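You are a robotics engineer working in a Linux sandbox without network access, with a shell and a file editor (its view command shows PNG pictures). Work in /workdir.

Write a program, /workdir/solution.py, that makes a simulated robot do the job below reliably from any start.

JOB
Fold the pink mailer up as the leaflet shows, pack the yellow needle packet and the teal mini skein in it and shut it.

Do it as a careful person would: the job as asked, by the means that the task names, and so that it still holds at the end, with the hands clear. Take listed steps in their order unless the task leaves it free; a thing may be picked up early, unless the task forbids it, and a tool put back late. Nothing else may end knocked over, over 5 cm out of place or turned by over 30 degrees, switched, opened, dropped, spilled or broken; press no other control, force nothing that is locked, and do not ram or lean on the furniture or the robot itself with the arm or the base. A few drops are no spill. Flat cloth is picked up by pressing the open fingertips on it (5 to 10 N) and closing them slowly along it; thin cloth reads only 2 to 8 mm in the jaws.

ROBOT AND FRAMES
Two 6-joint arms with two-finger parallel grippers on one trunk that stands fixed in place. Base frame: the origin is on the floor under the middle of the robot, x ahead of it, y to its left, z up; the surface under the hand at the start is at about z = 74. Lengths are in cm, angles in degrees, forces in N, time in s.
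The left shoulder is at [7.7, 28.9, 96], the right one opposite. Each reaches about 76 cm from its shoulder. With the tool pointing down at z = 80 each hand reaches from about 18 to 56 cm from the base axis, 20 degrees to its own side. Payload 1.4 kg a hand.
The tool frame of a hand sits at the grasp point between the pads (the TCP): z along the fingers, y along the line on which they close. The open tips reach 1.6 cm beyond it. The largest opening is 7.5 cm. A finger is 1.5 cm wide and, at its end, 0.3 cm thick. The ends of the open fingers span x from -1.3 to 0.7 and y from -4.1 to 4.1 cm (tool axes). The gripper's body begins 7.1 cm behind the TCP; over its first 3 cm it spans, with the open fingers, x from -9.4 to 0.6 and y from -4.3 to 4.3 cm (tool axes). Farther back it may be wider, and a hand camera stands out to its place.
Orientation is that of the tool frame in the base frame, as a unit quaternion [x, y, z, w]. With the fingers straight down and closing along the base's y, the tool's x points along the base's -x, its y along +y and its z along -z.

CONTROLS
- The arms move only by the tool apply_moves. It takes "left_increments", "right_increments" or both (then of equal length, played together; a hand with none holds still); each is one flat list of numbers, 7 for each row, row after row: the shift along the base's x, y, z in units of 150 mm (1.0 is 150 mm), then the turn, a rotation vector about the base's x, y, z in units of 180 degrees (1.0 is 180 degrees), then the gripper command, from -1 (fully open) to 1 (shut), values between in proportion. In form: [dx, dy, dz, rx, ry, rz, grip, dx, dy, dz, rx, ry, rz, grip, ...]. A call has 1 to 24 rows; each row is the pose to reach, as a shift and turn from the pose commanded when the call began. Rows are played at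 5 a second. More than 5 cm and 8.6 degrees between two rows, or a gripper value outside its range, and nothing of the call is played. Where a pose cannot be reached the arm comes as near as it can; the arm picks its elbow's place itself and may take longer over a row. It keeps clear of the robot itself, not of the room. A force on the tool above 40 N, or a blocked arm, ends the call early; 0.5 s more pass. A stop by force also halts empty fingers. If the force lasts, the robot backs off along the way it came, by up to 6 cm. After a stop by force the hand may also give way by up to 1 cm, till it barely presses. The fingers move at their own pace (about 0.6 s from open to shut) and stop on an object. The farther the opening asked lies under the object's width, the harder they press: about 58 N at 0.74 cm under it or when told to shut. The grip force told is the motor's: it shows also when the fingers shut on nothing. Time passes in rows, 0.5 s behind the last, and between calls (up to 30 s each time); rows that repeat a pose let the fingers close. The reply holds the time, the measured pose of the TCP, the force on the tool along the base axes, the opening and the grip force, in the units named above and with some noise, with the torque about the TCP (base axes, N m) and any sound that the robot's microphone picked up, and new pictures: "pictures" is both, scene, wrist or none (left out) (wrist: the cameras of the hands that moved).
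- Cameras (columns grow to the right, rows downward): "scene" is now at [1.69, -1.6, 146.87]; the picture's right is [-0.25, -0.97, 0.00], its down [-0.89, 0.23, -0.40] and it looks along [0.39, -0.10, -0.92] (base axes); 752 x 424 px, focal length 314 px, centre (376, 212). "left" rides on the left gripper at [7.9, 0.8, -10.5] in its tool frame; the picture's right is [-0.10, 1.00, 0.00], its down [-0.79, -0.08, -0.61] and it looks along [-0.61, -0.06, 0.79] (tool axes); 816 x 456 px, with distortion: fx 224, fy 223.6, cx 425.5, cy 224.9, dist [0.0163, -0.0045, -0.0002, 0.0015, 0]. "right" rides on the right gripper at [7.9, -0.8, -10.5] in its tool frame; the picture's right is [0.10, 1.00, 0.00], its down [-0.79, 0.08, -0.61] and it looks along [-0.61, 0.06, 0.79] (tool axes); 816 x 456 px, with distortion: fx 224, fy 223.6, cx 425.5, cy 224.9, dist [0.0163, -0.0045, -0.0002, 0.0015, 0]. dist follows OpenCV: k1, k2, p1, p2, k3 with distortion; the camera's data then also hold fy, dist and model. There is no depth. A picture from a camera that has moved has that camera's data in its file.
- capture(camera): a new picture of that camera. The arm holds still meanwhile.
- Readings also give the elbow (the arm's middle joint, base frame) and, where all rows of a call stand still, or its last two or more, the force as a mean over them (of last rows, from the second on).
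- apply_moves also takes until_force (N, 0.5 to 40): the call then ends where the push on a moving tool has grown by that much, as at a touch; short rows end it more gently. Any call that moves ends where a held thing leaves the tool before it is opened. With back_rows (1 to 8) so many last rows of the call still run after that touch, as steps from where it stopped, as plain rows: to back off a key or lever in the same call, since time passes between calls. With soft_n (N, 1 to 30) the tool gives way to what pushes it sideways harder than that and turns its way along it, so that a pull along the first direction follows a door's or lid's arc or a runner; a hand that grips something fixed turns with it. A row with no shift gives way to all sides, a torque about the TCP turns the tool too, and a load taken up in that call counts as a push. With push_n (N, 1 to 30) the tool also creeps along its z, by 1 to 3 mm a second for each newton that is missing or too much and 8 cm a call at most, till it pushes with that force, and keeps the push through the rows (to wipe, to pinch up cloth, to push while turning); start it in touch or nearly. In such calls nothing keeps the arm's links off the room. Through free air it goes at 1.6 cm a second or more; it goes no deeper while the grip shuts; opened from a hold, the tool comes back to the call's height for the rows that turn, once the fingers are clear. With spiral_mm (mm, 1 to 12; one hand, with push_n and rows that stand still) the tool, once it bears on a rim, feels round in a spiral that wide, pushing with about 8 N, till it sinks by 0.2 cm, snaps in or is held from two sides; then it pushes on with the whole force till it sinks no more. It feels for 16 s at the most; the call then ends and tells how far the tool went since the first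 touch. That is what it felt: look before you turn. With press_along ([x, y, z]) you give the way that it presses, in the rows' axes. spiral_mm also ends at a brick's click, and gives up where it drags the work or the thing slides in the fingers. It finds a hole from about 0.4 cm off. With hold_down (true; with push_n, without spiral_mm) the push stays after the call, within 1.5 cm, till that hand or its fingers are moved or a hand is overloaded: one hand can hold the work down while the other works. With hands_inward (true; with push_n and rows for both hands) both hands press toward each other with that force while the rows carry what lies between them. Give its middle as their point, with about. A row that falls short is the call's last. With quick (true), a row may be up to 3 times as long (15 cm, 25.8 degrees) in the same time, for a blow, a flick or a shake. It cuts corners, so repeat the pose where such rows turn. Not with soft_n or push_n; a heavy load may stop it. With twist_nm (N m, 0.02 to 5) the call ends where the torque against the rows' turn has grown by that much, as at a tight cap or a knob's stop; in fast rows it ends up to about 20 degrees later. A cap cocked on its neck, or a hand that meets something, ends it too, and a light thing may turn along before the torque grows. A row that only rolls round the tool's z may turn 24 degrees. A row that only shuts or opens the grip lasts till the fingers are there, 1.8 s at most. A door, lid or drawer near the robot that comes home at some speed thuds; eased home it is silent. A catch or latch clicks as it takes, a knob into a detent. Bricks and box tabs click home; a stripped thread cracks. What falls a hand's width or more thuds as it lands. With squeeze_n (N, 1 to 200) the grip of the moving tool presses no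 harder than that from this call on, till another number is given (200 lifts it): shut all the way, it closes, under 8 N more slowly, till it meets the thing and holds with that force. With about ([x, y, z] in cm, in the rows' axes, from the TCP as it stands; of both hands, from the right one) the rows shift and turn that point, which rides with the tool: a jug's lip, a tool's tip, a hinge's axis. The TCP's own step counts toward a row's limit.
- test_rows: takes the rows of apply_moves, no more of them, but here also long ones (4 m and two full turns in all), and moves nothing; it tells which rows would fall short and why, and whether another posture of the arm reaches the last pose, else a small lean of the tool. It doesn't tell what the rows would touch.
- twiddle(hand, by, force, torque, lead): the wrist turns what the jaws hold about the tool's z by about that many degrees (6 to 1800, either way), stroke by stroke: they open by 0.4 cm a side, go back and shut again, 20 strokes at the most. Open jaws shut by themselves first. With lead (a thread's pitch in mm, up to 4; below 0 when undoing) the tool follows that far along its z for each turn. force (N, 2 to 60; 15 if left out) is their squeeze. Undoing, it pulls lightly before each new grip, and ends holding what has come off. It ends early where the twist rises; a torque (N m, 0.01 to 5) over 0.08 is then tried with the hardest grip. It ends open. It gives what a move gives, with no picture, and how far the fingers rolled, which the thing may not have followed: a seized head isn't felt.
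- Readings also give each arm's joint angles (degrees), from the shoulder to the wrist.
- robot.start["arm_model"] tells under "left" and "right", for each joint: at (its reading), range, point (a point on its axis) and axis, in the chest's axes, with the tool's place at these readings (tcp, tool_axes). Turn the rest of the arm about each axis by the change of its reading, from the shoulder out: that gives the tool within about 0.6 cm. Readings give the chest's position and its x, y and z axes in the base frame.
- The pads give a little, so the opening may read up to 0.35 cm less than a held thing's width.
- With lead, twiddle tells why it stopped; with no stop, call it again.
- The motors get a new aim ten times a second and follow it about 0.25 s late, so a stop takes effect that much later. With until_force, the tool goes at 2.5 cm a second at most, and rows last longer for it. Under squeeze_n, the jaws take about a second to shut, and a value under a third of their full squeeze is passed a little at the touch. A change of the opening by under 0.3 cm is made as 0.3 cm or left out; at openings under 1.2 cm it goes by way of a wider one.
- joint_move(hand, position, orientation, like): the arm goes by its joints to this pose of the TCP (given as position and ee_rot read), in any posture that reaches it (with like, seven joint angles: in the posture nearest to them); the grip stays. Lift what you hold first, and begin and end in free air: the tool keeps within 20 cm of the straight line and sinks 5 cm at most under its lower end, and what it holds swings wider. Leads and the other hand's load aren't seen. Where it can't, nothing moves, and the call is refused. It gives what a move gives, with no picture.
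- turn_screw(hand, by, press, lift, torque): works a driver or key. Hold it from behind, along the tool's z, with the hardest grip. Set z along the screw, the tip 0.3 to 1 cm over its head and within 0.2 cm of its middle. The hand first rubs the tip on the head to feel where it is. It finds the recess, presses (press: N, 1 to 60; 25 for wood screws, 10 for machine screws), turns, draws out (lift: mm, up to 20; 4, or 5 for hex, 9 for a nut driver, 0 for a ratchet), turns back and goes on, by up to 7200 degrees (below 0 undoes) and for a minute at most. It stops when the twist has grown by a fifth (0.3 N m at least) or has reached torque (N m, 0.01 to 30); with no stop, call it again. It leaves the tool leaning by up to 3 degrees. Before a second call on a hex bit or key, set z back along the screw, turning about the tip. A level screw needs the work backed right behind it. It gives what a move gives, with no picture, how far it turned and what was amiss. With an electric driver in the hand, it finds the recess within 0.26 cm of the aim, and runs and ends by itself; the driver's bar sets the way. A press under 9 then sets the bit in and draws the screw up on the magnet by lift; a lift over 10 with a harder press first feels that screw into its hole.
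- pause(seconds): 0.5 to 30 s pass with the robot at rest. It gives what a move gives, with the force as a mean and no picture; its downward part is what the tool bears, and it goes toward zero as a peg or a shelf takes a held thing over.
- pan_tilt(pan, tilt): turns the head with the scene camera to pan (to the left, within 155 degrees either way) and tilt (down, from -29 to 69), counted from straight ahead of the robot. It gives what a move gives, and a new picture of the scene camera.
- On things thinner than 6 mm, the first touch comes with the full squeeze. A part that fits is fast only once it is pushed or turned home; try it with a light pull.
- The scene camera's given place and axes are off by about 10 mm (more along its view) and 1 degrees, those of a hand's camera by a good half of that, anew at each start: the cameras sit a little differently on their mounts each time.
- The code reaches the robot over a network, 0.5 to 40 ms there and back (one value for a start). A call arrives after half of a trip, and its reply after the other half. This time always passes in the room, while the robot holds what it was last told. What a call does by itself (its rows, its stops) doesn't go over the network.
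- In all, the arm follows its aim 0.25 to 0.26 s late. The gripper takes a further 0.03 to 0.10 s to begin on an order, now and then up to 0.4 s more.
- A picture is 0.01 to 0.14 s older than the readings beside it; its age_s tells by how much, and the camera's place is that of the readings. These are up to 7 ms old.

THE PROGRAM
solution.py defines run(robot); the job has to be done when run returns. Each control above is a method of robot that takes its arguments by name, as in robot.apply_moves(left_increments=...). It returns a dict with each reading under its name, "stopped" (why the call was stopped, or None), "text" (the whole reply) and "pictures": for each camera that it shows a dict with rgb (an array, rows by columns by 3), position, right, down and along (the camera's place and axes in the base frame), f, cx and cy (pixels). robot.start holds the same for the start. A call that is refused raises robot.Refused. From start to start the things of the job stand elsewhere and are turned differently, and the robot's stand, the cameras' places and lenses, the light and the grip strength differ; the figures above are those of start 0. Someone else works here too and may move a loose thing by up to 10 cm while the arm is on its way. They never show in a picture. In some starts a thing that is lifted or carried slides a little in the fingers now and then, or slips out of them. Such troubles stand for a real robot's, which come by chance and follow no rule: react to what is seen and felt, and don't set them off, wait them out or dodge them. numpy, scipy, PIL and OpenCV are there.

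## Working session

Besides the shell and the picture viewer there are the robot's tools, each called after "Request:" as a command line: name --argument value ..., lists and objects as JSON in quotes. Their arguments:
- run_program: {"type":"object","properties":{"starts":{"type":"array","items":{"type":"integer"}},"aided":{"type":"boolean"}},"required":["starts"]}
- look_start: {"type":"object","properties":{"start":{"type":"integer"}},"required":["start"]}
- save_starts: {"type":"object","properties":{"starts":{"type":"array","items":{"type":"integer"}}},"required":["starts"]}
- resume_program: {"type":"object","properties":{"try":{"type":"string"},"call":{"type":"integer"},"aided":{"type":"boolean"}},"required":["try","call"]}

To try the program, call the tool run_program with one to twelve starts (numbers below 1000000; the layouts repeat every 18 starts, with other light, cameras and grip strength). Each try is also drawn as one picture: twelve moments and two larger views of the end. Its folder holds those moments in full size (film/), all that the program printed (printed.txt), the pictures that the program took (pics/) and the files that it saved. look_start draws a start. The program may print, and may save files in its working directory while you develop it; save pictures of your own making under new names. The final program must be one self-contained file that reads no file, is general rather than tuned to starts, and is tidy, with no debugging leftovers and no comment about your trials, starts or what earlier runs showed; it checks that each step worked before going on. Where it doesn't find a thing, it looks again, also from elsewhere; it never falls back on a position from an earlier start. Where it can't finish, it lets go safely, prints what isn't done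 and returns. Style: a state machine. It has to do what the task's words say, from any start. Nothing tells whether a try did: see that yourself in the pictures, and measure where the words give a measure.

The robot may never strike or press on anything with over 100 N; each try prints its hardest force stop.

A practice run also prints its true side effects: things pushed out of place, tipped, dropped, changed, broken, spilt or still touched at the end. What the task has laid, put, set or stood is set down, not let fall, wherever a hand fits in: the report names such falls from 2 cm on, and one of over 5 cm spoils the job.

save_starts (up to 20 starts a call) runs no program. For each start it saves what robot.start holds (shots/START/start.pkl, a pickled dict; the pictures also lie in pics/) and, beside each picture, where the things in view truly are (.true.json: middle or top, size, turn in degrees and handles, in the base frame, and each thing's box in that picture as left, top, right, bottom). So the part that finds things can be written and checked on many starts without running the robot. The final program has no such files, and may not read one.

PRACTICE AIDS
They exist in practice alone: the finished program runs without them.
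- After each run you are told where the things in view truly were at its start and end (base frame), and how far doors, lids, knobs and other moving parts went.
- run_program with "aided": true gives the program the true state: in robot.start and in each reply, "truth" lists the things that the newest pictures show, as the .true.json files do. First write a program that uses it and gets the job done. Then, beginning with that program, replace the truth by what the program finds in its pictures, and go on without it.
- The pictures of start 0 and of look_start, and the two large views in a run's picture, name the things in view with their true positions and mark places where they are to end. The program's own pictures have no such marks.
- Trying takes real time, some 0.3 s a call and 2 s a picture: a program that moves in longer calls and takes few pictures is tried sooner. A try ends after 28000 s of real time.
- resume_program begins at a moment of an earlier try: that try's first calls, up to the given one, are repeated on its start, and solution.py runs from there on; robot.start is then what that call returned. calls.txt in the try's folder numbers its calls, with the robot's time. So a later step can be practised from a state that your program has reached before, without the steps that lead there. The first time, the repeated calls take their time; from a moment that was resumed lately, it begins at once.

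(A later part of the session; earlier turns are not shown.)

View /workdir/runs/128_start80/film.png

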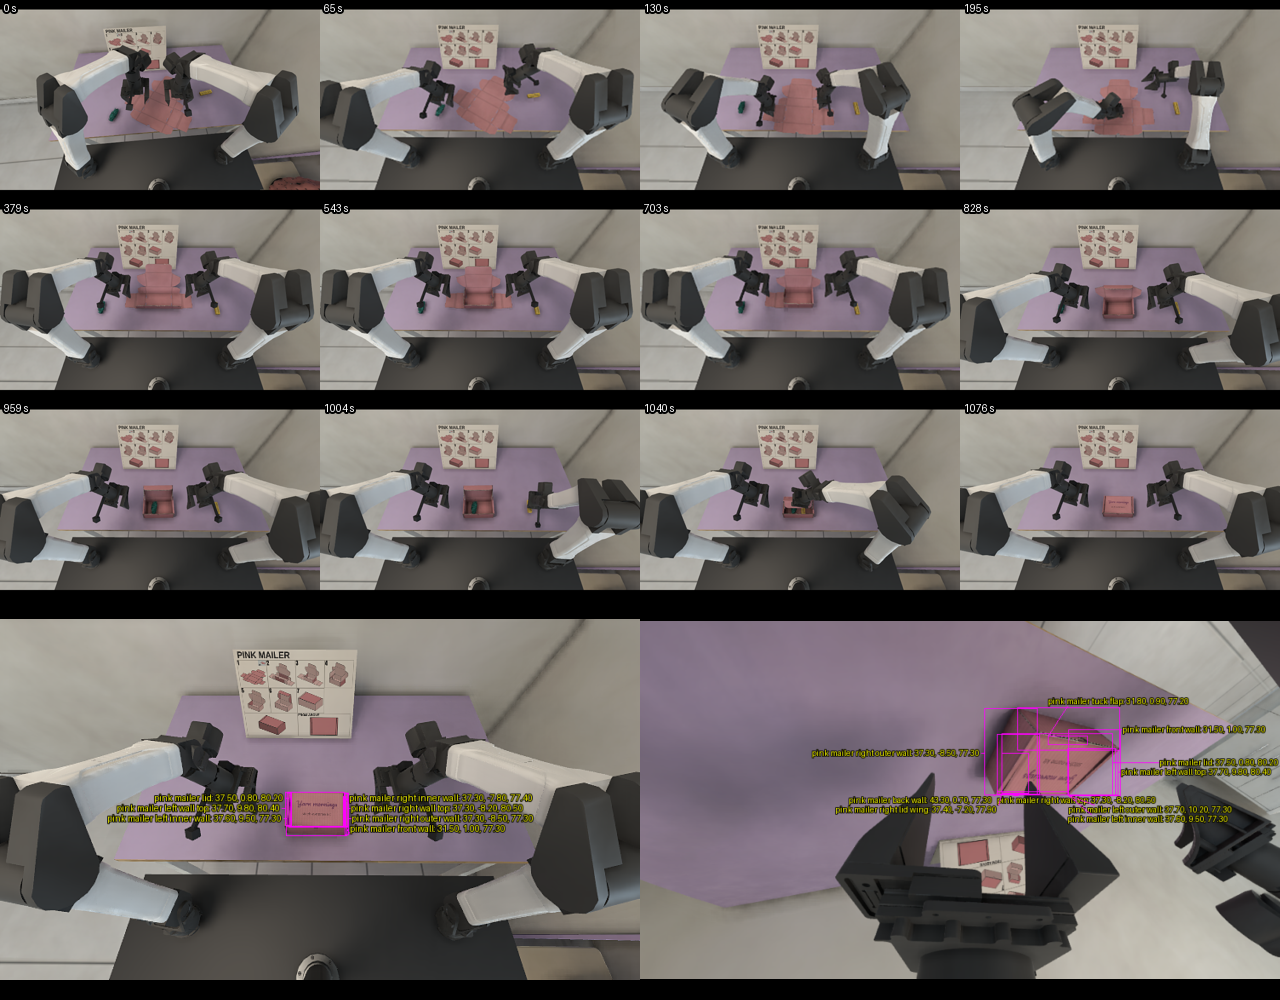

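```bash
cd /workdir && ls && wc -l lib1.py lib2.py lib3.py job.py dev3.py mk.py && cat mk.py
```

```text
V.pkl
__pycache__
c.sh
cap.py
crop.py
d.sh
dev.py
dev2.py
dev3.py
dry.py
dry2.py
exp
film.pkl
fit1.pkl
geo.py
hand.py
job.py
keep
lg.sh
lib1.py
lib2.py
lib3.py
mk.py
mont.py
old
opt.py
pics
pin.py
pp.py
pr.sh
runs
shots
show.py
sm.sh
solution.py
start0
t1.py
t10.py
t11.py
t12.py
t13.py
t14.py
t15.py
t16.py
t17.py
t18.py
t19.py
t2.py
t20.py
t3.py
t4.py
t5.py
t6.py
t7.py
t8.py
t9.py
t_item.py
tab.py
top.py
v
x.sh
   198 lib1.py
   459 lib2.py
   208 lib3.py
   947 job.py
    99 dev3.py
    12 mk.py
  1923 total
# mk.py [final] [key=value ...]: builds solution.py (dev build unless "final")
import sys,re,glob
a=sys.argv[1:]; files=['lib1.py','lib2.py','lib3.py','job.py']+([] if 'final' in a else ['dev3.py']); src=''
for f in files: src+=('\n' if src else '')+re.sub(r'^from (dev\w*|lib\w*|job) import \*\n','',open(f).read().lstrip('\n'),flags=re.M)
for f in a:
    if f.endswith('.py'): src+='\n'+open(f).read()
for kv in a:
    if '=' in kv:
        k,v=kv.split('=')
        if k=='load': r,n=v.split('/'); v=glob.glob(f'/workdir/runs/{r}*/ck{n}.pkl')[0]
        src+=f'CFG[{k!r}]={(v if k!="fix" else v=="1")!r}\n'
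open('solution.py','w').write(src); compile(src,'s','exec')
```

```bash
cd /workdir && cat lib1.py
```

```text
import collections
import copy
import functools
import itertools
import re

import cv2
import numpy as np
from scipy.spatial.transform import Rotation as Rot

# ---------------------------------------------------------------- geometry

TABLE = 74.0
SIGN = {'left': 1, 'right': -1}
OTHER = {'left': 'right', 'right': 'left'}
DOWN = np.diag([-1., 1., -1.])
JOINT_LOW = np.array([-148., -88., 2., -88., 2., -118.])
JOINT_HIGH = np.array([173., 118., 175., 88., 178., 118.])


def turn(axis, degrees):
    """Rotation matrix about x (0), y (1) or z (2)."""
    c, s = np.cos(np.radians(degrees)), np.sin(np.radians(degrees))
    return np.array([[[1, 0, 0], [0, c, -s], [0, s, c]],
                     [[c, 0, s], [0, 1, 0], [-s, 0, c]],
                     [[c, -s, 0], [s, c, 0], [0, 0, 1]]][axis], float)


def spin(vector):
    """Rotation matrix of a rotation vector in degrees."""
    return cv2.Rodrigues(np.radians(np.asarray(vector, float)))[0]


def between(first, second):
    """Rotation vector, in degrees, that takes one orientation to another."""
    return np.degrees(Rot.from_matrix(second @ first.T).as_rotvec())


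def unit(vector):
    vector = np.asarray(vector, float)
    return vector / (np.linalg.norm(vector, axis=-1, keepdims=True) + 1e-12)


def wrap(degrees):
    return (degrees + 180.) % 360. - 180.


def chain(side, q):
    """TCP position and orientation, and each joint's point and axis."""
    s = SIGN[side]
    links = [(2, 0, 0), (0, 0, 26.4), (24.5, 0, 6), (0, 0, -7.4), (0, 0, 0), (-4.4, 0, -16.63)]
    joints = [(2, -s, 0), (1, 1, 0), (1, 1, 90), (1, 1, 90), (0, s, 90), (2, s, 0)]
    p, R, points, axes = np.array([6., 30. * s, 96.]), np.eye(3), [], []
    for angle, link, (axis, sense, zero) in zip(q, links, joints):
        points.append(p)
        axes.append(sense * R[:, axis])
        R = R @ turn(axis, sense * (angle - zero))
        p = p + R @ link
    return p, R @ DOWN, np.array(points), np.array(axes)


def forward(side, q):
    return chain(side, q)[:2]


def inverse(side, p, R):
    """Joint angles for a TCP pose, elbow up; None if it is too far away."""
    s = SIGN[side]
    wrist = p - 4.4 * R[:, 0] - 16.63 * R[:, 2] - [6, 30 * s, 96]
    azimuth = np.degrees(np.arctan2(wrist[1], wrist[0]))
    local = turn(2, -azimuth) @ R
    z = local[:, 2]
    sway = np.degrees(np.arcsin(np.clip(z[1], -1, 1)))
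    pitch = np.arctan2(z[0], z[2]) % (2 * np.pi)
    out = np.hypot(wrist[0], wrist[1]) - 2 - 7.4 * np.sin(pitch)
    up = wrist[2] - 7.4 * np.cos(pitch)
    upper, fore = 26.4, np.hypot(24.5, 6)
    cosine = (out ** 2 + up ** 2 - upper ** 2 - fore ** 2) / (2 * upper * fore)
    if abs(cosine) > 1:
        return None
    bend = np.arccos(cosine)
    shoulder = np.degrees(np.arctan2(out, up) - np.arctan2(fore * np.sin(bend), upper + fore * cosine))
    elbow = np.degrees(bend + np.arctan2(6, 24.5))
    rest = (turn(1, np.degrees(pitch) - 180) @ turn(0, sway)).T @ local @ DOWN
    roll = np.degrees(np.arctan2(rest[1, 0], rest[0, 0]))
    return np.array([-s * azimuth, shoulder, elbow, np.degrees(pitch) - shoulder - elbow, 90 + s * sway, s * roll])


def joint_margin(q):
    return -99. if q is None else float(np.min(np.r_[q - JOINT_LOW, JOINT_HIGH - q]))


# ---------------------------------------------------------------- the mailer
# Mailer frame: u to the right, v toward the lid, z up from the table, origin under the middle of the base.

CARD = 0.29


def mirrored(outline):
    return [(-u, v) for u, v in outline[::-1]]


def cut_blank():
    """Panels as name: (parent, point on the crease, direction away from the crease, outline)."""
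    panels = {}
    for name, parent, crease, away, half in (
            ('base', None, 0, 1, [(9.33, -5.9), (9.33, 5.9)]),
            ('front', 'base', -5.9, -1, [(.45, -11.15), (.95, -11.6), (1.1, -12.16), (9, -12.16), (9, -5.9)]),
            ('back', 'base', 5.9, 1, [(9, 5.9), (9, 12.21)]),
            ('lid', 'back', 12.21, 1, [(8.2, 12.21), (8.2, 23.64)]),
            ('flap', 'lid', 23.64, 1, [(7.9, 23.64), (7.65, 27.8), (7.1, 28.85), (6.1, 29.3)])):
        panels[name] = (parent, (0, crease), (0, away), half + mirrored(half))
    ear = [(9, 6.2), (14.15, 6.2), (14.55, 6.6), (14.55, 10.4), (12, 11.8), (9, 11.95)]
    wing = [(8.2, 12.4), (10, 13), (11.5, 14.05), (12.7, 15.5), (13.68, 17.35), (13.68, 20.9), (8.2, 23.05)]
    for side, s in (('right', 1), ('left', -1)):
        for name, parent, crease, outline in (
                ('front ear', 'front', 9, [(u, -v) for u, v in ear[::-1]]),
                ('back ear', 'back', 9, ear),
                ('outer', 'base', 9.33, [(9.33, -6), (15.63, -6), (15.63, 6), (9.33, 6)]),
                ('top', side + ' outer', 15.63, [(15.63, -5.6), (16.33, -5.6), (16.33, 5.6), (15.63, 5.6)]),
                ('inner', side + ' top', 16.33, [(16.33, -5.6), (22.4, -5.3), (22.4, 5.3), (16.33, 5.6)]),
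                ('wing', 'lid', 8.2, wing)):
            panels[side + ' ' + name] = (parent, (s * crease, 0), (s, 0), outline if s > 0 else mirrored(outline))
    return panels


PANELS = cut_blank()
PANEL = {name: i for i, name in enumerate(PANELS)}
OUTLINES = [np.c_[outline, np.zeros(len(outline))] for _, _, _, outline in PANELS.values()]


def fold(angles):
    """Each panel's rotation and shift from the flat blank's coordinates to the mailer frame."""
    turns, shifts = [np.eye(3)], [np.array([0, 0, CARD / 2])]
    for angle, (parent, crease, (x, y), _) in zip(np.radians(angles[1:]), list(PANELS.values())[1:]):
        c, s = np.cos(angle), np.sin(angle)
        R = np.array([[c * x * x + y * y, 0, -s * x], [0, c * y * y + x * x, -s * y], [s * x, s * y, c]])
        point, k = np.array([*crease, 0.]), PANEL[parent]
        turns.append(turns[k] @ R)
        shifts.append(shifts[k] + turns[k] @ (point - R @ point))
    return np.array(turns), np.array(shifts)


def panel_corners(angles):
    """Each panel's outline in the mailer frame."""
    return [outline @ R.T + shift for outline, R, shift in zip(OUTLINES, *fold(angles))]


def sample_outlines(spacing=0.6):
    rows = []
    for i, (_, _, _, outline) in enumerate(PANELS.values()):
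        corners = np.array(outline, float)
        for a, b in zip(corners, np.roll(corners, -1, 0)):
            count, along = max(1, int(np.linalg.norm(b - a) / spacing)), unit(b - a)
            rows += [(i, *(a + (b - a) * (j + .5) / count), 0, along[1], -along[0], 0) for j in range(count)]
    rows = np.array(rows)
    return rows[:, 0].astype(int), rows[:, 1:4], rows[:, 4:7]


def raster_panels():
    masks = np.zeros((len(PANELS), 500, 500), np.uint8)
    for mask, (_, _, _, outline) in zip(masks, PANELS.values()):
        cv2.fillPoly(mask, [np.round((np.array(outline) + [25, 15]) * 160).astype(np.int32)], 1, shift=4)
    return masks > 0


def find_cut_edges():
    """Which outline points lie on a cut edge rather than on a crease."""
    joined = np.zeros((len(PANELS), len(PANELS)), bool)
    for i, (parent, *_) in enumerate(list(PANELS.values())[1:], 1):
        joined[i, PANEL[parent]] = joined[PANEL[parent], i] = True
    u, v = np.round(((RIM_POINT + .2 * RIM_NORMAL)[:, :2] + [25, 15]) * 10).astype(int).T
    return ~np.any(PANEL_MASKS[:, v, u] & joined[:, RIM_PANEL], 0)


RIM_PANEL, RIM_POINT, RIM_NORMAL = sample_outlines()
PANEL_MASKS = raster_panels()
RIM_CUT = find_cut_edges()


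def cast(eye, points, turns, shifts):
    """Where the ray from the eye through each point meets each panel (1: at the point, inf: nowhere)."""
    start = np.einsum('pij,pi->pj', turns, eye - shifts)
    ray = (points - eye) @ turns
    t = -start[:, None, 2] / np.where(abs(ray[..., 2]) < 1e-9, 1e-9, ray[..., 2])
    cell = np.clip(np.round((start[:, None, :2] + t[..., None] * ray[..., :2] + [25, 15]) * 10), 0, 499).astype(int)
    inside = PANEL_MASKS[np.arange(len(turns))[:, None], cell[..., 1], cell[..., 0]]
    return np.where(inside & (t > 0), t, np.inf)


def rim_points(eye, angles, which=slice(None)):
    """Outline points on the faces toward the eye and in mid-card, their outward normals, the faces' normals."""
    turns, shifts = fold(angles)
    R = turns[RIM_PANEL[which]]
    middle = np.einsum('nij,nj->ni', R, RIM_POINT[which]) + shifts[RIM_PANEL[which]]
    face = R[:, :, 2] * np.sign(np.sum((eye - middle) * R[:, :, 2], 1))[:, None]
    return middle + face * CARD / 2, middle, np.einsum('nij,nj->ni', R, RIM_NORMAL[which]), face
```

```bash
cd /workdir && cat lib2.py
```

```text
from lib1 import *

# ---------------------------------------------------------------- seeing

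CAMERA_AT = {side: np.array([7.9, 0.8 * s, -10.45]) for side, s in SIGN.items()}
FINGER_ENDS = np.array([[0.55, 3.93, 1.6], [0.55, -3.93, 1.6]])
TABLE_TINT = np.array([.14, 0., .16])
ITEMS = {'skein': np.array([8.4, 3.3, 3.3]), 'packet': np.array([8.5, 2.4, 1.7])}
PLAN_X, PLAN_Y = np.meshgrid(np.arange(0, 90, .5), np.arange(-70, 70, .5), indexing='ij')


def pick(image, pixels):
    pixels = np.atleast_2d(pixels).astype('f4')
    flat = pixels.reshape(len(pixels), -1, 2)
    values = cv2.remap(image, flat[..., 0], flat[..., 1], cv2.INTER_LINEAR, borderMode=cv2.BORDER_REPLICATE)
    return values.reshape(pixels.shape[:-1] + image.shape[2:])


def read_pose(reading, side):
    return np.array(reading[side + '_position'], float), Rot.from_quat(reading[side + '_ee_rot']).as_matrix()


def white_balance(rgb):
    """Channel gains that give the table, the bluest large surface in view, its usual tint."""
    pixels = cv2.resize(np.asarray(rgb), None, fx=.125, fy=.125, interpolation=cv2.INTER_AREA).reshape(-1, 3) + 1.
    pixels = pixels[pixels.min(1) > .45 * np.quantile(pixels[:, 1], .8)]
    tint = np.log(pixels / pixels[:, 1:2])
    lilac = tint[:, 2] + .3 * tint[:, 0]
    mode = tint[np.argsort(lilac)[int(.95 * len(lilac))]]
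    for _ in range(6):
        mode = np.median(tint[abs(tint - mode).max(1) < .06], 0)
    return np.exp(TABLE_TINT - mode).astype('f4')


def climb(score, x, units, steps=(4, 2, 1, .5)):
    """Pattern search: moves x by multiples of the rows of units for as long as the score grows."""
    best = score(x)
    for step in steps:
        for _ in range(6):
            before = best
            for move in units * step:
                for trial in (x + move, x - move):
                    value = score(trial)
                    if value > best:
                        best, x = value, trial
                        break
            if best == before:
                break
    return best, x


class View:
    """One picture, with its lens, the readings that go with it, and its pixels sorted by colour."""

    def __init__(self, camera, picture, reading, gains):
        self.camera, self.rgb = camera, np.asarray(picture['rgb'])
        self.position = np.array(picture['position'], float)
        self.axes = Rot.from_matrix(np.c_[picture['right'], picture['down'], picture['along']]).as_matrix()
        self.focal = np.array([picture['f'], picture.get('fy', picture['f'])], float)
        self.centre = np.array([picture['cx'], picture['cy']], float)
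        self.dist = np.array(picture.get('dist', np.zeros(5)), float)
        self.joints = {side: inverse(side, *read_pose(reading, side)) for side in SIGN}
        self.widths = {side: reading[side + '_grip_width'] for side in SIGN}
        if camera in SIGN:
            self.mount = read_pose(reading, camera)[1].T @ self.axes
        self.smooth = cv2.GaussianBlur(self.rgb.astype('f4') * gains, (0, 0), 0.7)
        red, green, blue = cv2.split(self.smooth)
        self.pink = red - 1.05 * blue - np.maximum(green - blue, 0)
        self.redness = np.log((red + 4) / (green + 4))
        red, green, blue = cv2.split(cv2.GaussianBlur(self.smooth, (0, 0), 0.8) + 1)
        warm, cool, lit = np.log(red / green), np.log(blue / green), np.maximum(red, green) > 22
        self.colours = {'card': lit & (warm > .25) & (cool > -.16) & (warm - cool > .2),
                        'table': lit & (warm > .05) & (warm < .27) & (cool > .085) & (cool < .28),
                        'skein': lit & (warm < -.3) & (cool > -.3) & (cool < .15),
                        'packet': lit & (warm > .08) & (warm < .4) & (cool < -.4)}
        self.evidence, self.screened = {}, 0

    def project(self, points, eye, axes):
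        local = (points - eye) @ axes
        depth = np.maximum(local[..., 2], 1e-3)
        x, y = np.clip(local[..., 0] / depth, -2.6, 2.6), np.clip(local[..., 1] / depth, -2.6, 2.6)
        k1, k2, p1, p2, k3 = self.dist
        r = x * x + y * y
        gain = 1 + r * (k1 + r * (k2 + r * k3))
        bent = [x * gain + 2 * p1 * x * y + p2 * (r + 2 * x * x), y * gain + p1 * (r + 2 * y * y) + 2 * p2 * x * y]
        return np.stack(bent, -1) * self.focal + self.centre

    def sees(self, points, eye, axes, border=4):
        local, pixels = (points - eye) @ axes, self.project(points, eye, axes)
        size = np.array(self.rgb.shape[1::-1])
        ahead = (local[..., 2] > 2) & (np.linalg.norm(local[..., :2], axis=-1) < 2.4 * local[..., 2])
        return ahead & np.all((pixels > border) & (pixels < size - 1 - border), -1)

    def silhouette(self, polygons, eye, axes):
        """The mask, at half size, that these polygons in space cover."""
        pixels = self.project(np.concatenate(polygons), eye, axes)
        pixels = np.round((pixels - .5) * 4).astype(np.int32)
        mask, first = np.zeros(np.array(self.rgb.shape[:2]) // 2, np.uint8), 0
        for polygon in polygons:
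            cv2.fillPoly(mask, [pixels[first:first + len(polygon)]], 1, shift=3)
            first += len(polygon)
        return mask

    def support(self, colour, polygons, eye, axes, middle):
        """How well a thing of this shape covers its colour and spares the background, in square cm."""
        if colour not in self.evidence:
            against = self.colours['table'] | self.colours['card']
            weight = np.where(self.colours[colour], 1, np.where(against, -1, -.4 * (self.smooth[..., 1] > 70)))
            weight = cv2.resize(weight.astype('f4'), None, fx=.5, fy=.5, interpolation=cv2.INTER_AREA)
            self.evidence[colour] = np.where(self.screened, np.maximum(weight, 0), weight)
        mask = self.silhouette(polygons, eye, axes)
        covered = cv2.mean(self.evidence[colour], mask)[0] * cv2.countNonZero(mask)
        return covered * (2 * np.linalg.norm(middle - eye) / self.focal[0]) ** 2

    def plan(self, mask, eye, axes, height=0.):
        """A mask as seen from straight above, on the grid PLAN_X, PLAN_Y, if all lay this high over the table."""
        points = np.stack([PLAN_X, PLAN_Y, np.full(PLAN_X.shape, TABLE + height)], -1)
        return pick(mask.astype('f4'), self.project(points, eye, axes)) * self.sees(points, eye, axes, 1)


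def item_frame(name, place):
    """The middle and the axes of an item that lies or leans at x, y, yaw, pitch."""
    R = turn(2, place[2]) @ turn(1, -place[3])
    return np.array([place[0], place[1], TABLE + abs(R[2]) @ ITEMS[name] / 2]), R


def item_faces(name, place):
    """Polygons that together cover the item: a box's faces, or a barrel's sections."""
    if name == 'skein':
        section = np.array([(x, r * s, 0) for s in (1, -1) for x, r in ((-1, .6), (-.4, 1), (.4, 1), (1, .6))[::s]])
        faces = [section @ turn(0, angle) for angle in range(0, 180, 30)]
    else:
        ring = np.array([[-1, -1], [1, -1], [1, 1], [-1, 1]])
        faces = [np.insert(ring, axis, sign, 1) for axis in range(3) for sign in (-1, 1)]
    middle, R = item_frame(name, place)
    return [middle + (face * ITEMS[name] / 2) @ R.T for face in faces]


def item_support(name, place, sights):
    faces = item_faces(name, place)
    return sum(view.support(name, faces, eye, axes, faces[0][0]) for view, eye, axes in sights)


def find_item(name, sights, pitch=0):
    """The item's place from (view, eye, axes) triples, lying flat or leaning by about pitch; None if none shows it."""
    places, height = [], item_frame(name, (0, 0, 0, pitch))[0][2] - TABLE
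    for view, eye, axes in sights:
        plan = view.plan(view.colours[name], eye, axes, height)
        peak = np.unravel_index(cv2.GaussianBlur(plan, (0, 0), 5).argmax(), plan.shape)
        blob = (plan > .5) & (np.hypot(PLAN_X - PLAN_X[peak], PLAN_Y - PLAN_Y[peak]) < 9)
        if blob.sum() > 1.3 * ITEMS[name][0] * ITEMS[name][1]:
            places += [np.array([PLAN_X[blob].mean(), PLAN_Y[blob].mean(), yaw, pitch])
                       for yaw in range(-90, 270 if pitch else 90, 15)]

    def score(place):
        return item_support(name, place, sights)

    return climb(score, max(places, key=score), np.diag([.2, .2, 2., 2.])[:4 if pitch else 3])[1] if places else None


def best_offset(score, response, steps):
    """Where along each line the response peaks, nearest to where the score is highest."""
    row, k = np.arange(len(score)), np.clip(score.argmax(1), 1, len(steps) - 2)
    for _ in range(3):
        k = k + (response[row, k + 1] > response[row, k]) - 1 * (response[row, k - 1] > response[row, k])
        k = np.clip(k, 1, len(steps) - 2)
    a, b, c = response[row, k - 1], response[row, k], response[row, k + 1]
    return steps[k] + .5 * np.clip((a - c) / (2 * np.minimum(a - 2 * b + c, -1e-6)), -1, 1)


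def seek_border(view, pixels, normal, scale, reach):
    """Along each normal, the nearest place where pink gives way to a lit background; and whether there is one."""
    steps = np.arange(-reach - 3, reach + 3.1, .5)
    line = pixels[:, None] + steps[None, :, None] * normal[:, None]
    pink, red = pick(view.pink, line), pick(view.smooth, line)[:, :-12, 0]
    drop, inside, outside, steps = pink[:, 4:-8] - pink[:, 8:-4], pink[:, :-12], pink[:, 12:], steps[6:-6]
    edge = (inside > .18 * red) & (outside < .5 * inside) & (inside > 12)
    score = np.where(edge, drop / np.maximum(inside, 10), 0) * np.exp(-.5 * (steps / reach) ** 2)
    found = pixels + best_offset(score, drop, steps)[:, None] * normal
    blue = pick(view.smooth, found[:, None] + np.c_[0 * scale - 3, 4 + .5 * scale][..., None] * normal[:, None])[..., 2]
    return found, (score.max(1) > .25) & (blue[:, 1] > .85 * blue[:, 0])


def seek_cut(view, pixels, normal, scale, reach):
    """Along each normal, the nearest pale line with pink on both sides; and whether there is one."""
    steps, along = np.arange(-reach, reach + .1, .5), normal[:, ::-1] * [1, -1] * scale[:, None]
    line, aside = pixels[:, None] + steps[None, :, None] * normal[:, None], (normal.T * (2 + .2 * scale)).T[:, None]
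    first, middle, second = (np.mean([pick(view.redness, line + k * aside + shift * along[:, None])
                                      for shift in (-.3, -.15, 0, .15, .3)], 0) for k in (-1, 0, 1))
    around = np.minimum(first, second)
    score = np.where(around > .26, 1 - middle / np.maximum(around, .26), 0) * np.exp(-.5 * (steps / reach) ** 2)
    return pixels + best_offset(score, -middle, steps)[:, None] * normal, score.max(1) > .2


def match_outline(view, eye, axes, angles, reach):
    """Pairs outline points with edges in the picture: rim indices, which are cut faces, pixels, normals."""
    points, middle, outward, face = rim_points(eye, angles)
    folded, sight, rows = fold(angles), unit(eye - middle), []
    free = np.isinf(cast(eye, middle + .45 * outward, *folded)).all(0)
    bare = RIM_CUT & (np.sum(sight * outward, 1) > .3) & (cast(eye, middle + .15 * outward, *folded).min(0) > .99)
    for cut, where, wanted, seek in ((False, points, free, seek_border), (True, middle, bare & ~free, seek_cut)):
        i = np.flatnonzero(wanted & view.sees(where, eye, axes))
        if len(i):
            pixels = view.project(where[i], eye, axes)
            along = view.project(where[i] + .05 * np.cross(face[i], outward[i]), eye, axes) - pixels
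            normal = unit(np.c_[along[:, 1], -along[:, 0]])
            normal[np.sum(normal * (view.project(where[i] + .05 * outward[i], eye, axes) - pixels), 1) < 0] *= -1
            found, keep = seek(view, pixels, normal, view.focal[0] / ((where[i] - eye) @ axes)[:, 2], reach)
            rows += list(np.c_[i, np.full(len(i), cut), found, normal][keep])
    rows = np.reshape(rows, (-1, 6))
    return rows[:, 0].astype(int), rows[:, 1:2] > 0, rows[:, 2:4], rows[:, 4:]


def find_finger_ends(views):
    """Pixels of the two open fingers' ends: they stay dark while the background changes between views."""
    view = views[0]
    bright = np.sort([v.rgb.mean(2) for v in views], 0)[round(.8 * (len(views) - 1))].astype('f4')
    ends = []
    for guess in view.project(FINGER_ENDS, CAMERA_AT[view.camera], view.mount):
        x, y = guess.astype(int) - 30
        patch = cv2.resize(bright[y:y + 80, x:x + 60], None, fx=4, fy=4, interpolation=cv2.INTER_CUBIC)
        level = cv2.threshold(np.clip(patch, 0, 255).astype('u1'), 0, 1, cv2.THRESH_OTSU)[0]
        for _ in range(2):
            labels = cv2.connectedComponents((patch < level).astype('u1'))[1]
            rows, columns = np.nonzero(labels == np.bincount(labels[-1][labels[-1] > 0], minlength=2).argmax())
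            top = rows.min()
            middle = columns[rows < top + 10].mean()
            above = patch[max(top - 24, 0):max(top - 12, 1), max(int(middle) - 10, 0):int(middle) + 10]
            level = (np.median(patch[rows, columns][rows < top + 60]) + np.median(above)) / 2
        ends.append([x + (middle + .5) / 4 - .5, y + top / 4 - .5])
    return np.array(ends)


class Belief:
    """Kalman estimate of the arms' joint offsets, the cameras' mounts, and the mailer's pose and fold angles."""

    OFFSETS = {'left': slice(0, 6), 'right': slice(6, 12)}
    MOUNT = {'left': slice(12, 18), 'right': slice(18, 24), 'scene': slice(24, 30)}
    SHIFT = {'left': slice(30, 33), 'right': slice(33, 36)}
    POSE, ANGLES = slice(36, 42), slice(42, 42 + len(PANELS))
    BACKLASH = np.array([.1, .12, .1, .15, .2, .3])

    def __init__(self):
        self.x = np.zeros(self.ANGLES.stop)
        self.x[self.POSE] = [40, 0, TABLE, 0, 0, -90]
        spread = ([1.2, 1, 1, 3, 3, 3] * 2 + [.5] * 12 + [1, 1, 1.5, 1, 1, 1]
                  + [.5] * 6 + [20, 20, .05, .05, .05, 90] + [.02] * len(PANELS))
        link = np.eye(len(self.x))
        for side, s in SIGN.items():
            p, _, points, axes = chain(side, inverse(side, np.array([35, 10 * s, 85.]), DOWN))
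            link[self.SHIFT[side], self.OFFSETS[side]] = -np.radians(np.cross(axes, p - points)).T
        self.cov = link @ np.diag(np.square(spread)) @ link.T

    def reset(self, k, value, spread):
        self.x[k], self.cov[k, :], self.cov[:, k] = value, 0, 0
        self.cov[k, k] = spread ** 2

    def expect(self, panel, angle, spread):
        self.reset(self.ANGLES.start + PANEL[panel], angle, spread)

    def place(self, x, y, yaw, spread, spread_yaw):
        for k, value, s in ((0, x, spread), (1, y, spread), (5, yaw, spread_yaw)):
            self.reset(self.POSE.start + k, value, s)

    def loosen(self, spread, spread_yaw):
        for k, s in ((0, spread), (1, spread), (5, spread_yaw)):
            self.cov[self.POSE.start + k, self.POSE.start + k] += s ** 2

    def unsettle(self, spread):
        """Allows for a small change in the panels that have been bent and are not locked."""
        for k in range(self.ANGLES.start, self.ANGLES.stop):
            if self.cov[k, k] > .01:
                self.cov[k, k] += spread ** 2

    def angle(self, panel):
        return self.x[self.ANGLES][PANEL[panel]]

    def spread(self, panel):
        return np.sqrt(np.diag(self.cov)[self.ANGLES][PANEL[panel]])

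    def frame(self, x=None):
        pose = (self.x if x is None else x)[self.POSE]
        return pose[:3].copy(), spin([pose[3], pose[4], 0]) @ turn(2, pose[5])

    def camera(self, view, x=None, lash=np.zeros(6)):
        """The camera's true place and axes in the base frame."""
        x = self.x if x is None else x
        mount = x[self.MOUNT[view.camera]]
        if view.camera == 'scene':
            return view.position + view.axes @ (mount[:3] + .1 * lash[:3]), view.axes @ spin(mount[3:] + .1 * lash[3:])
        p, R = forward(view.camera, view.joints[view.camera] + x[self.OFFSETS[view.camera]] + lash)
        p = p + x[self.SHIFT[view.camera]]
        return p + R @ (CAMERA_AT[view.camera] + mount[:3]), R @ spin(mount[3:]) @ view.mount

    def eye(self, view, x=None, lash=np.zeros(6)):
        """The camera's place and axes in the mailer frame."""
        (origin, frame), (p, R) = self.frame(x), self.camera(view, x, lash)
        return frame.T @ (p - origin), frame.T @ R

    def learn_finger_ends(self, views):
        view, seen = views[0], find_finger_ends(views).ravel()
        k = self.MOUNT[view.camera]

        def predict(mount):
            return view.project(FINGER_ENDS, CAMERA_AT[view.camera] + mount[:3], spin(mount[3:]) @ view.mount).ravel()

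        x = self.x.copy()
        for _ in range(3):
            slope = np.zeros((4, len(x)))
            slope[:, k] = np.array([(predict(x[k] + 1e-3 * e) - predict(x[k])) / 1e-3 for e in np.eye(6)]).T
            gain = self.cov @ slope.T @ np.linalg.inv(slope @ self.cov @ slope.T + .6 ** 2 * np.eye(4))
            x = self.x + gain @ (seen - predict(x[k]) + slope @ (x - self.x))
        self.x, self.cov = x, self.cov - gain @ slope @ self.cov

    def linearise(self, view, x, lash, i, cut, found, normal):
        """Distances of the matched edges from the predicted outline, and their slopes over state and backlash."""
        eye, axes = self.eye(view, x, lash)
        angles = x[self.ANGLES]

        def outline(angles):
            return np.where(cut, *rim_points(eye, angles, i)[1::-1])

        def miss(points, eye, axes):
            return np.sum((view.project(points, eye, axes) - found) * normal, 1)

        points = outline(angles)
        error, full = miss(points, eye, axes), np.r_[x, lash]
        slope = np.zeros((len(i), len(full)))
        used = np.r_[self.MOUNT[view.camera], self.POSE, len(x):len(full)]
        if view.camera in SIGN:
            used = np.r_[used, self.OFFSETS[view.camera], self.SHIFT[view.camera]]
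        for k, step in zip(used, 1e-3 * np.eye(len(full))[used]):
            moved = full + step
            slope[:, k] = (miss(points, *self.eye(view, moved[:-6], moved[-6:])) - error) / 1e-3
        for k in np.flatnonzero(np.diag(self.cov)[self.ANGLES] > .01):
            bent = outline(angles + 1e-2 * np.eye(len(angles))[k])
            slope[:, self.ANGLES.start + k] = np.clip((miss(bent, eye, axes) - error) / 1e-2, -20, 20)
        return error, slope

    def fit(self, views, reaches, start=None):
        """Fits the outline in the views: state, covariance, and the number of edge points that agree."""
        n = len(self.x)
        prior = np.diag(np.r_[np.zeros(n), np.tile(self.BACKLASH ** -2, len(views))])
        prior[:n, :n] = np.linalg.inv(self.cov)
        mean = np.r_[self.x, np.zeros(6 * len(views))]
        state = mean.copy()
        if start is not None:
            state[:n] = start
        for reach in reaches:
            slots = [np.r_[:n, n + 6 * j:n + 6 * j + 6] for j in range(len(views))]
            matches = [match_outline(view, *self.eye(view, state[:n], state[slot[n:]]), state[self.ANGLES], reach)
                       for view, slot in zip(views, slots)]
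            scale = max(.6, reach / 4)
            for _ in range(2):
                info, pull, agree = prior.copy(), prior @ (state - mean), 0
                for view, slot, match in zip(views, slots, matches):
                    if len(match[0]):
                        error, slope = self.linearise(view, state[:n], state[slot[n:]], *match)
                        weight = (1 + (error / scale) ** 2) ** -2 / (2 * scale) ** 2
                        info[np.ix_(slot, slot)] += slope.T @ (slope * weight[:, None])
                        pull[slot] += slope.T @ (weight * error)
                        agree += int(np.sum(abs(error) < 1.2))
                state = state - np.linalg.solve(info, pull)
        return state[:n], np.linalg.inv(info)[:n, :n], agree

    def update(self, views, reaches=(8, 5, 3, 3), start=None):
        for side in SIGN:
            for block, spread in ((self.SHIFT[side], .04), (self.OFFSETS[side], .03)):
                self.cov[block, block] += spread ** 2 * np.eye(block.stop - block.start)
        self.x, self.cov, agree = self.fit(views, reaches, start)
        return agree

    def polygons(self, x=None):
        """The panels' outlines in the base frame."""
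        origin, frame = self.frame(x)
        return [origin + corners @ frame.T for corners in panel_corners((self.x if x is None else x)[self.ANGLES])]

    def sight(self, view):
        """The view with its camera's place and axes; notes where walls that face the camera screen the tray's floor."""
        (eye, axes), (origin, frame), polygons = self.camera(view), self.frame(), self.polygons()
        u, v, _ = (eye - origin) @ frame
        facing = {'front': v < -6, 'right outer': u > 9, 'right top': u > 9, 'left outer': u < -9, 'left top': u < -9}
        walls = [polygons[PANEL[panel]] for panel in facing if facing[panel] and self.angle(panel) > 60]
        view.screened = view.silhouette(walls, eye, axes) if walls else 0
        return view, eye, axes

    def misfit(self, view, x=None):
        """The share of the mailer's silhouette that shows table, or that card next to it sticks out by."""
        mask = view.silhouette(self.polygons(x), *self.camera(view, x))
        inner, outer, around = (cv2.morphologyEx(mask, kind, np.ones((size, size), 'u1')) > 0 for kind, size in
                                ((cv2.MORPH_ERODE, 3), (cv2.MORPH_DILATE, 3), (cv2.MORPH_DILATE, 13)))
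        table, card = (view.colours[colour][:2 * len(mask):2, :2 * len(mask.T):2] for colour in ('table', 'card'))
        if np.sum(card & inner) < .1 * inner.sum():
            return 1.
        return (np.sum(table & inner) + np.sum(card & around & ~outer)) / max(inner.sum(), 1)

    def locate(self, view):
        """Searches the whole table for the mailer as it is thought to be folded."""
        eye, axes = self.camera(view)
        seen = view.plan(view.colours['card'], eye, axes) - view.plan(view.colours['table'], eye, axes)
        seen = cv2.copyMakeBorder(seen, 50, 50, 50, 50, cv2.BORDER_CONSTANT)
        trial, best = self.x.copy(), (-np.inf,)
        trial[self.POSE][:2] = 40, 0
        for yaw in range(-180, 180, 5):
            trial[self.POSE][5] = yaw
            mask = cv2.resize(view.silhouette(self.polygons(trial), eye, axes), None, fx=2, fy=2)
            _, value, _, (column, row) = cv2.minMaxLoc(cv2.matchTemplate(seen, view.plan(mask, eye, axes), cv2.TM_CCORR))
            best = max(best, (value, 40 + (row - 50) / 2, (column - 50) / 2, wrap(yaw + 90) - 90))
        self.place(*best[1:], 1, 3)

    def aim_cameras(self, views):
        """The estimate moved, within its spread, to where the silhouettes in these views fit best."""
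        def sights(x):
            return [self.eye(view, x) for view in views]

        now = sights(self.x)
        slope = np.array([np.concatenate([np.r_[moved[0] - eye, 20 * np.radians(between(axes, moved[1]))]
                                          for (eye, axes), moved in zip(now, sights(self.x + step))])
                          for step in 1e-3 * np.eye(len(self.x))]).T / 1e-3
        variance, directions = np.linalg.eigh(slope @ self.cov @ slope.T)
        units = (self.cov @ slope.T @ directions[:, -9:] / np.sqrt(variance[-9:])).T[::-1]

        def score(z):
            x = self.x + z @ units
            polygons, middle = self.polygons(x), self.frame(x)[0]
            return sum(view.support('card', polygons, *self.camera(view, x), middle) for view in views) - z @ z

        return self.x + climb(score, np.zeros(len(units)), np.eye(len(units)), (1, .5, .25, .12))[1] @ units

    def calibrate(self, views):
        """Learns a hand's and its camera's errors from its views of the flat blank; tells whether all then fit."""
        self.learn_finger_ends(views)
        return self.update(views, (12, 8, 5, 3, 3), self.aim_cameras(views)) > 80 * len(views)

    def fit_silhouette(self, views, outcome):
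        """Takes on an outcome (panel: angle) and adjusts it and the pose to the views; tells how well it fits."""
        cameras, middle = [self.camera(view) for view in views], self.frame()[0]
        expected, free = self.x.copy(), [self.ANGLES.start + PANEL[panel] for panel in outcome]
        expected[free] = list(outcome.values())

        def score(x):
            polygons = self.polygons(x)
            return (sum(view.support('card', polygons, *camera, middle) for view, camera in zip(views, cameras))
                    - .15 * np.sum(abs(x - expected)[free]))

        units = np.eye(len(expected))[[*(self.POSE.start + np.array([0, 1, 5])), *free]]
        value, x = climb(score, expected, units * np.c_[[.25, .25, 1] + [3] * len(free)])
        self.place(*x[self.POSE][[0, 1, 5]], .5, 1.5)
        for panel in outcome:
            self.expect(panel, x[self.ANGLES][PANEL[panel]], 4)
        return value

    def choose(self, views, outcomes):
        """Takes on the outcome that silhouettes and edges bear out best."""
        trials = [copy.deepcopy(self) for _ in outcomes]
        values = np.array([trial.fit_silhouette(views, outcome) for trial, outcome in zip(trials, outcomes)])
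        for k in np.flatnonzero(values > values.max() - 60):
            values[k] += trials[k].update(views, (12, 8, 5, 3, 3))
        self.x, self.cov = trials[values.argmax()].x, trials[values.argmax()].cov
```

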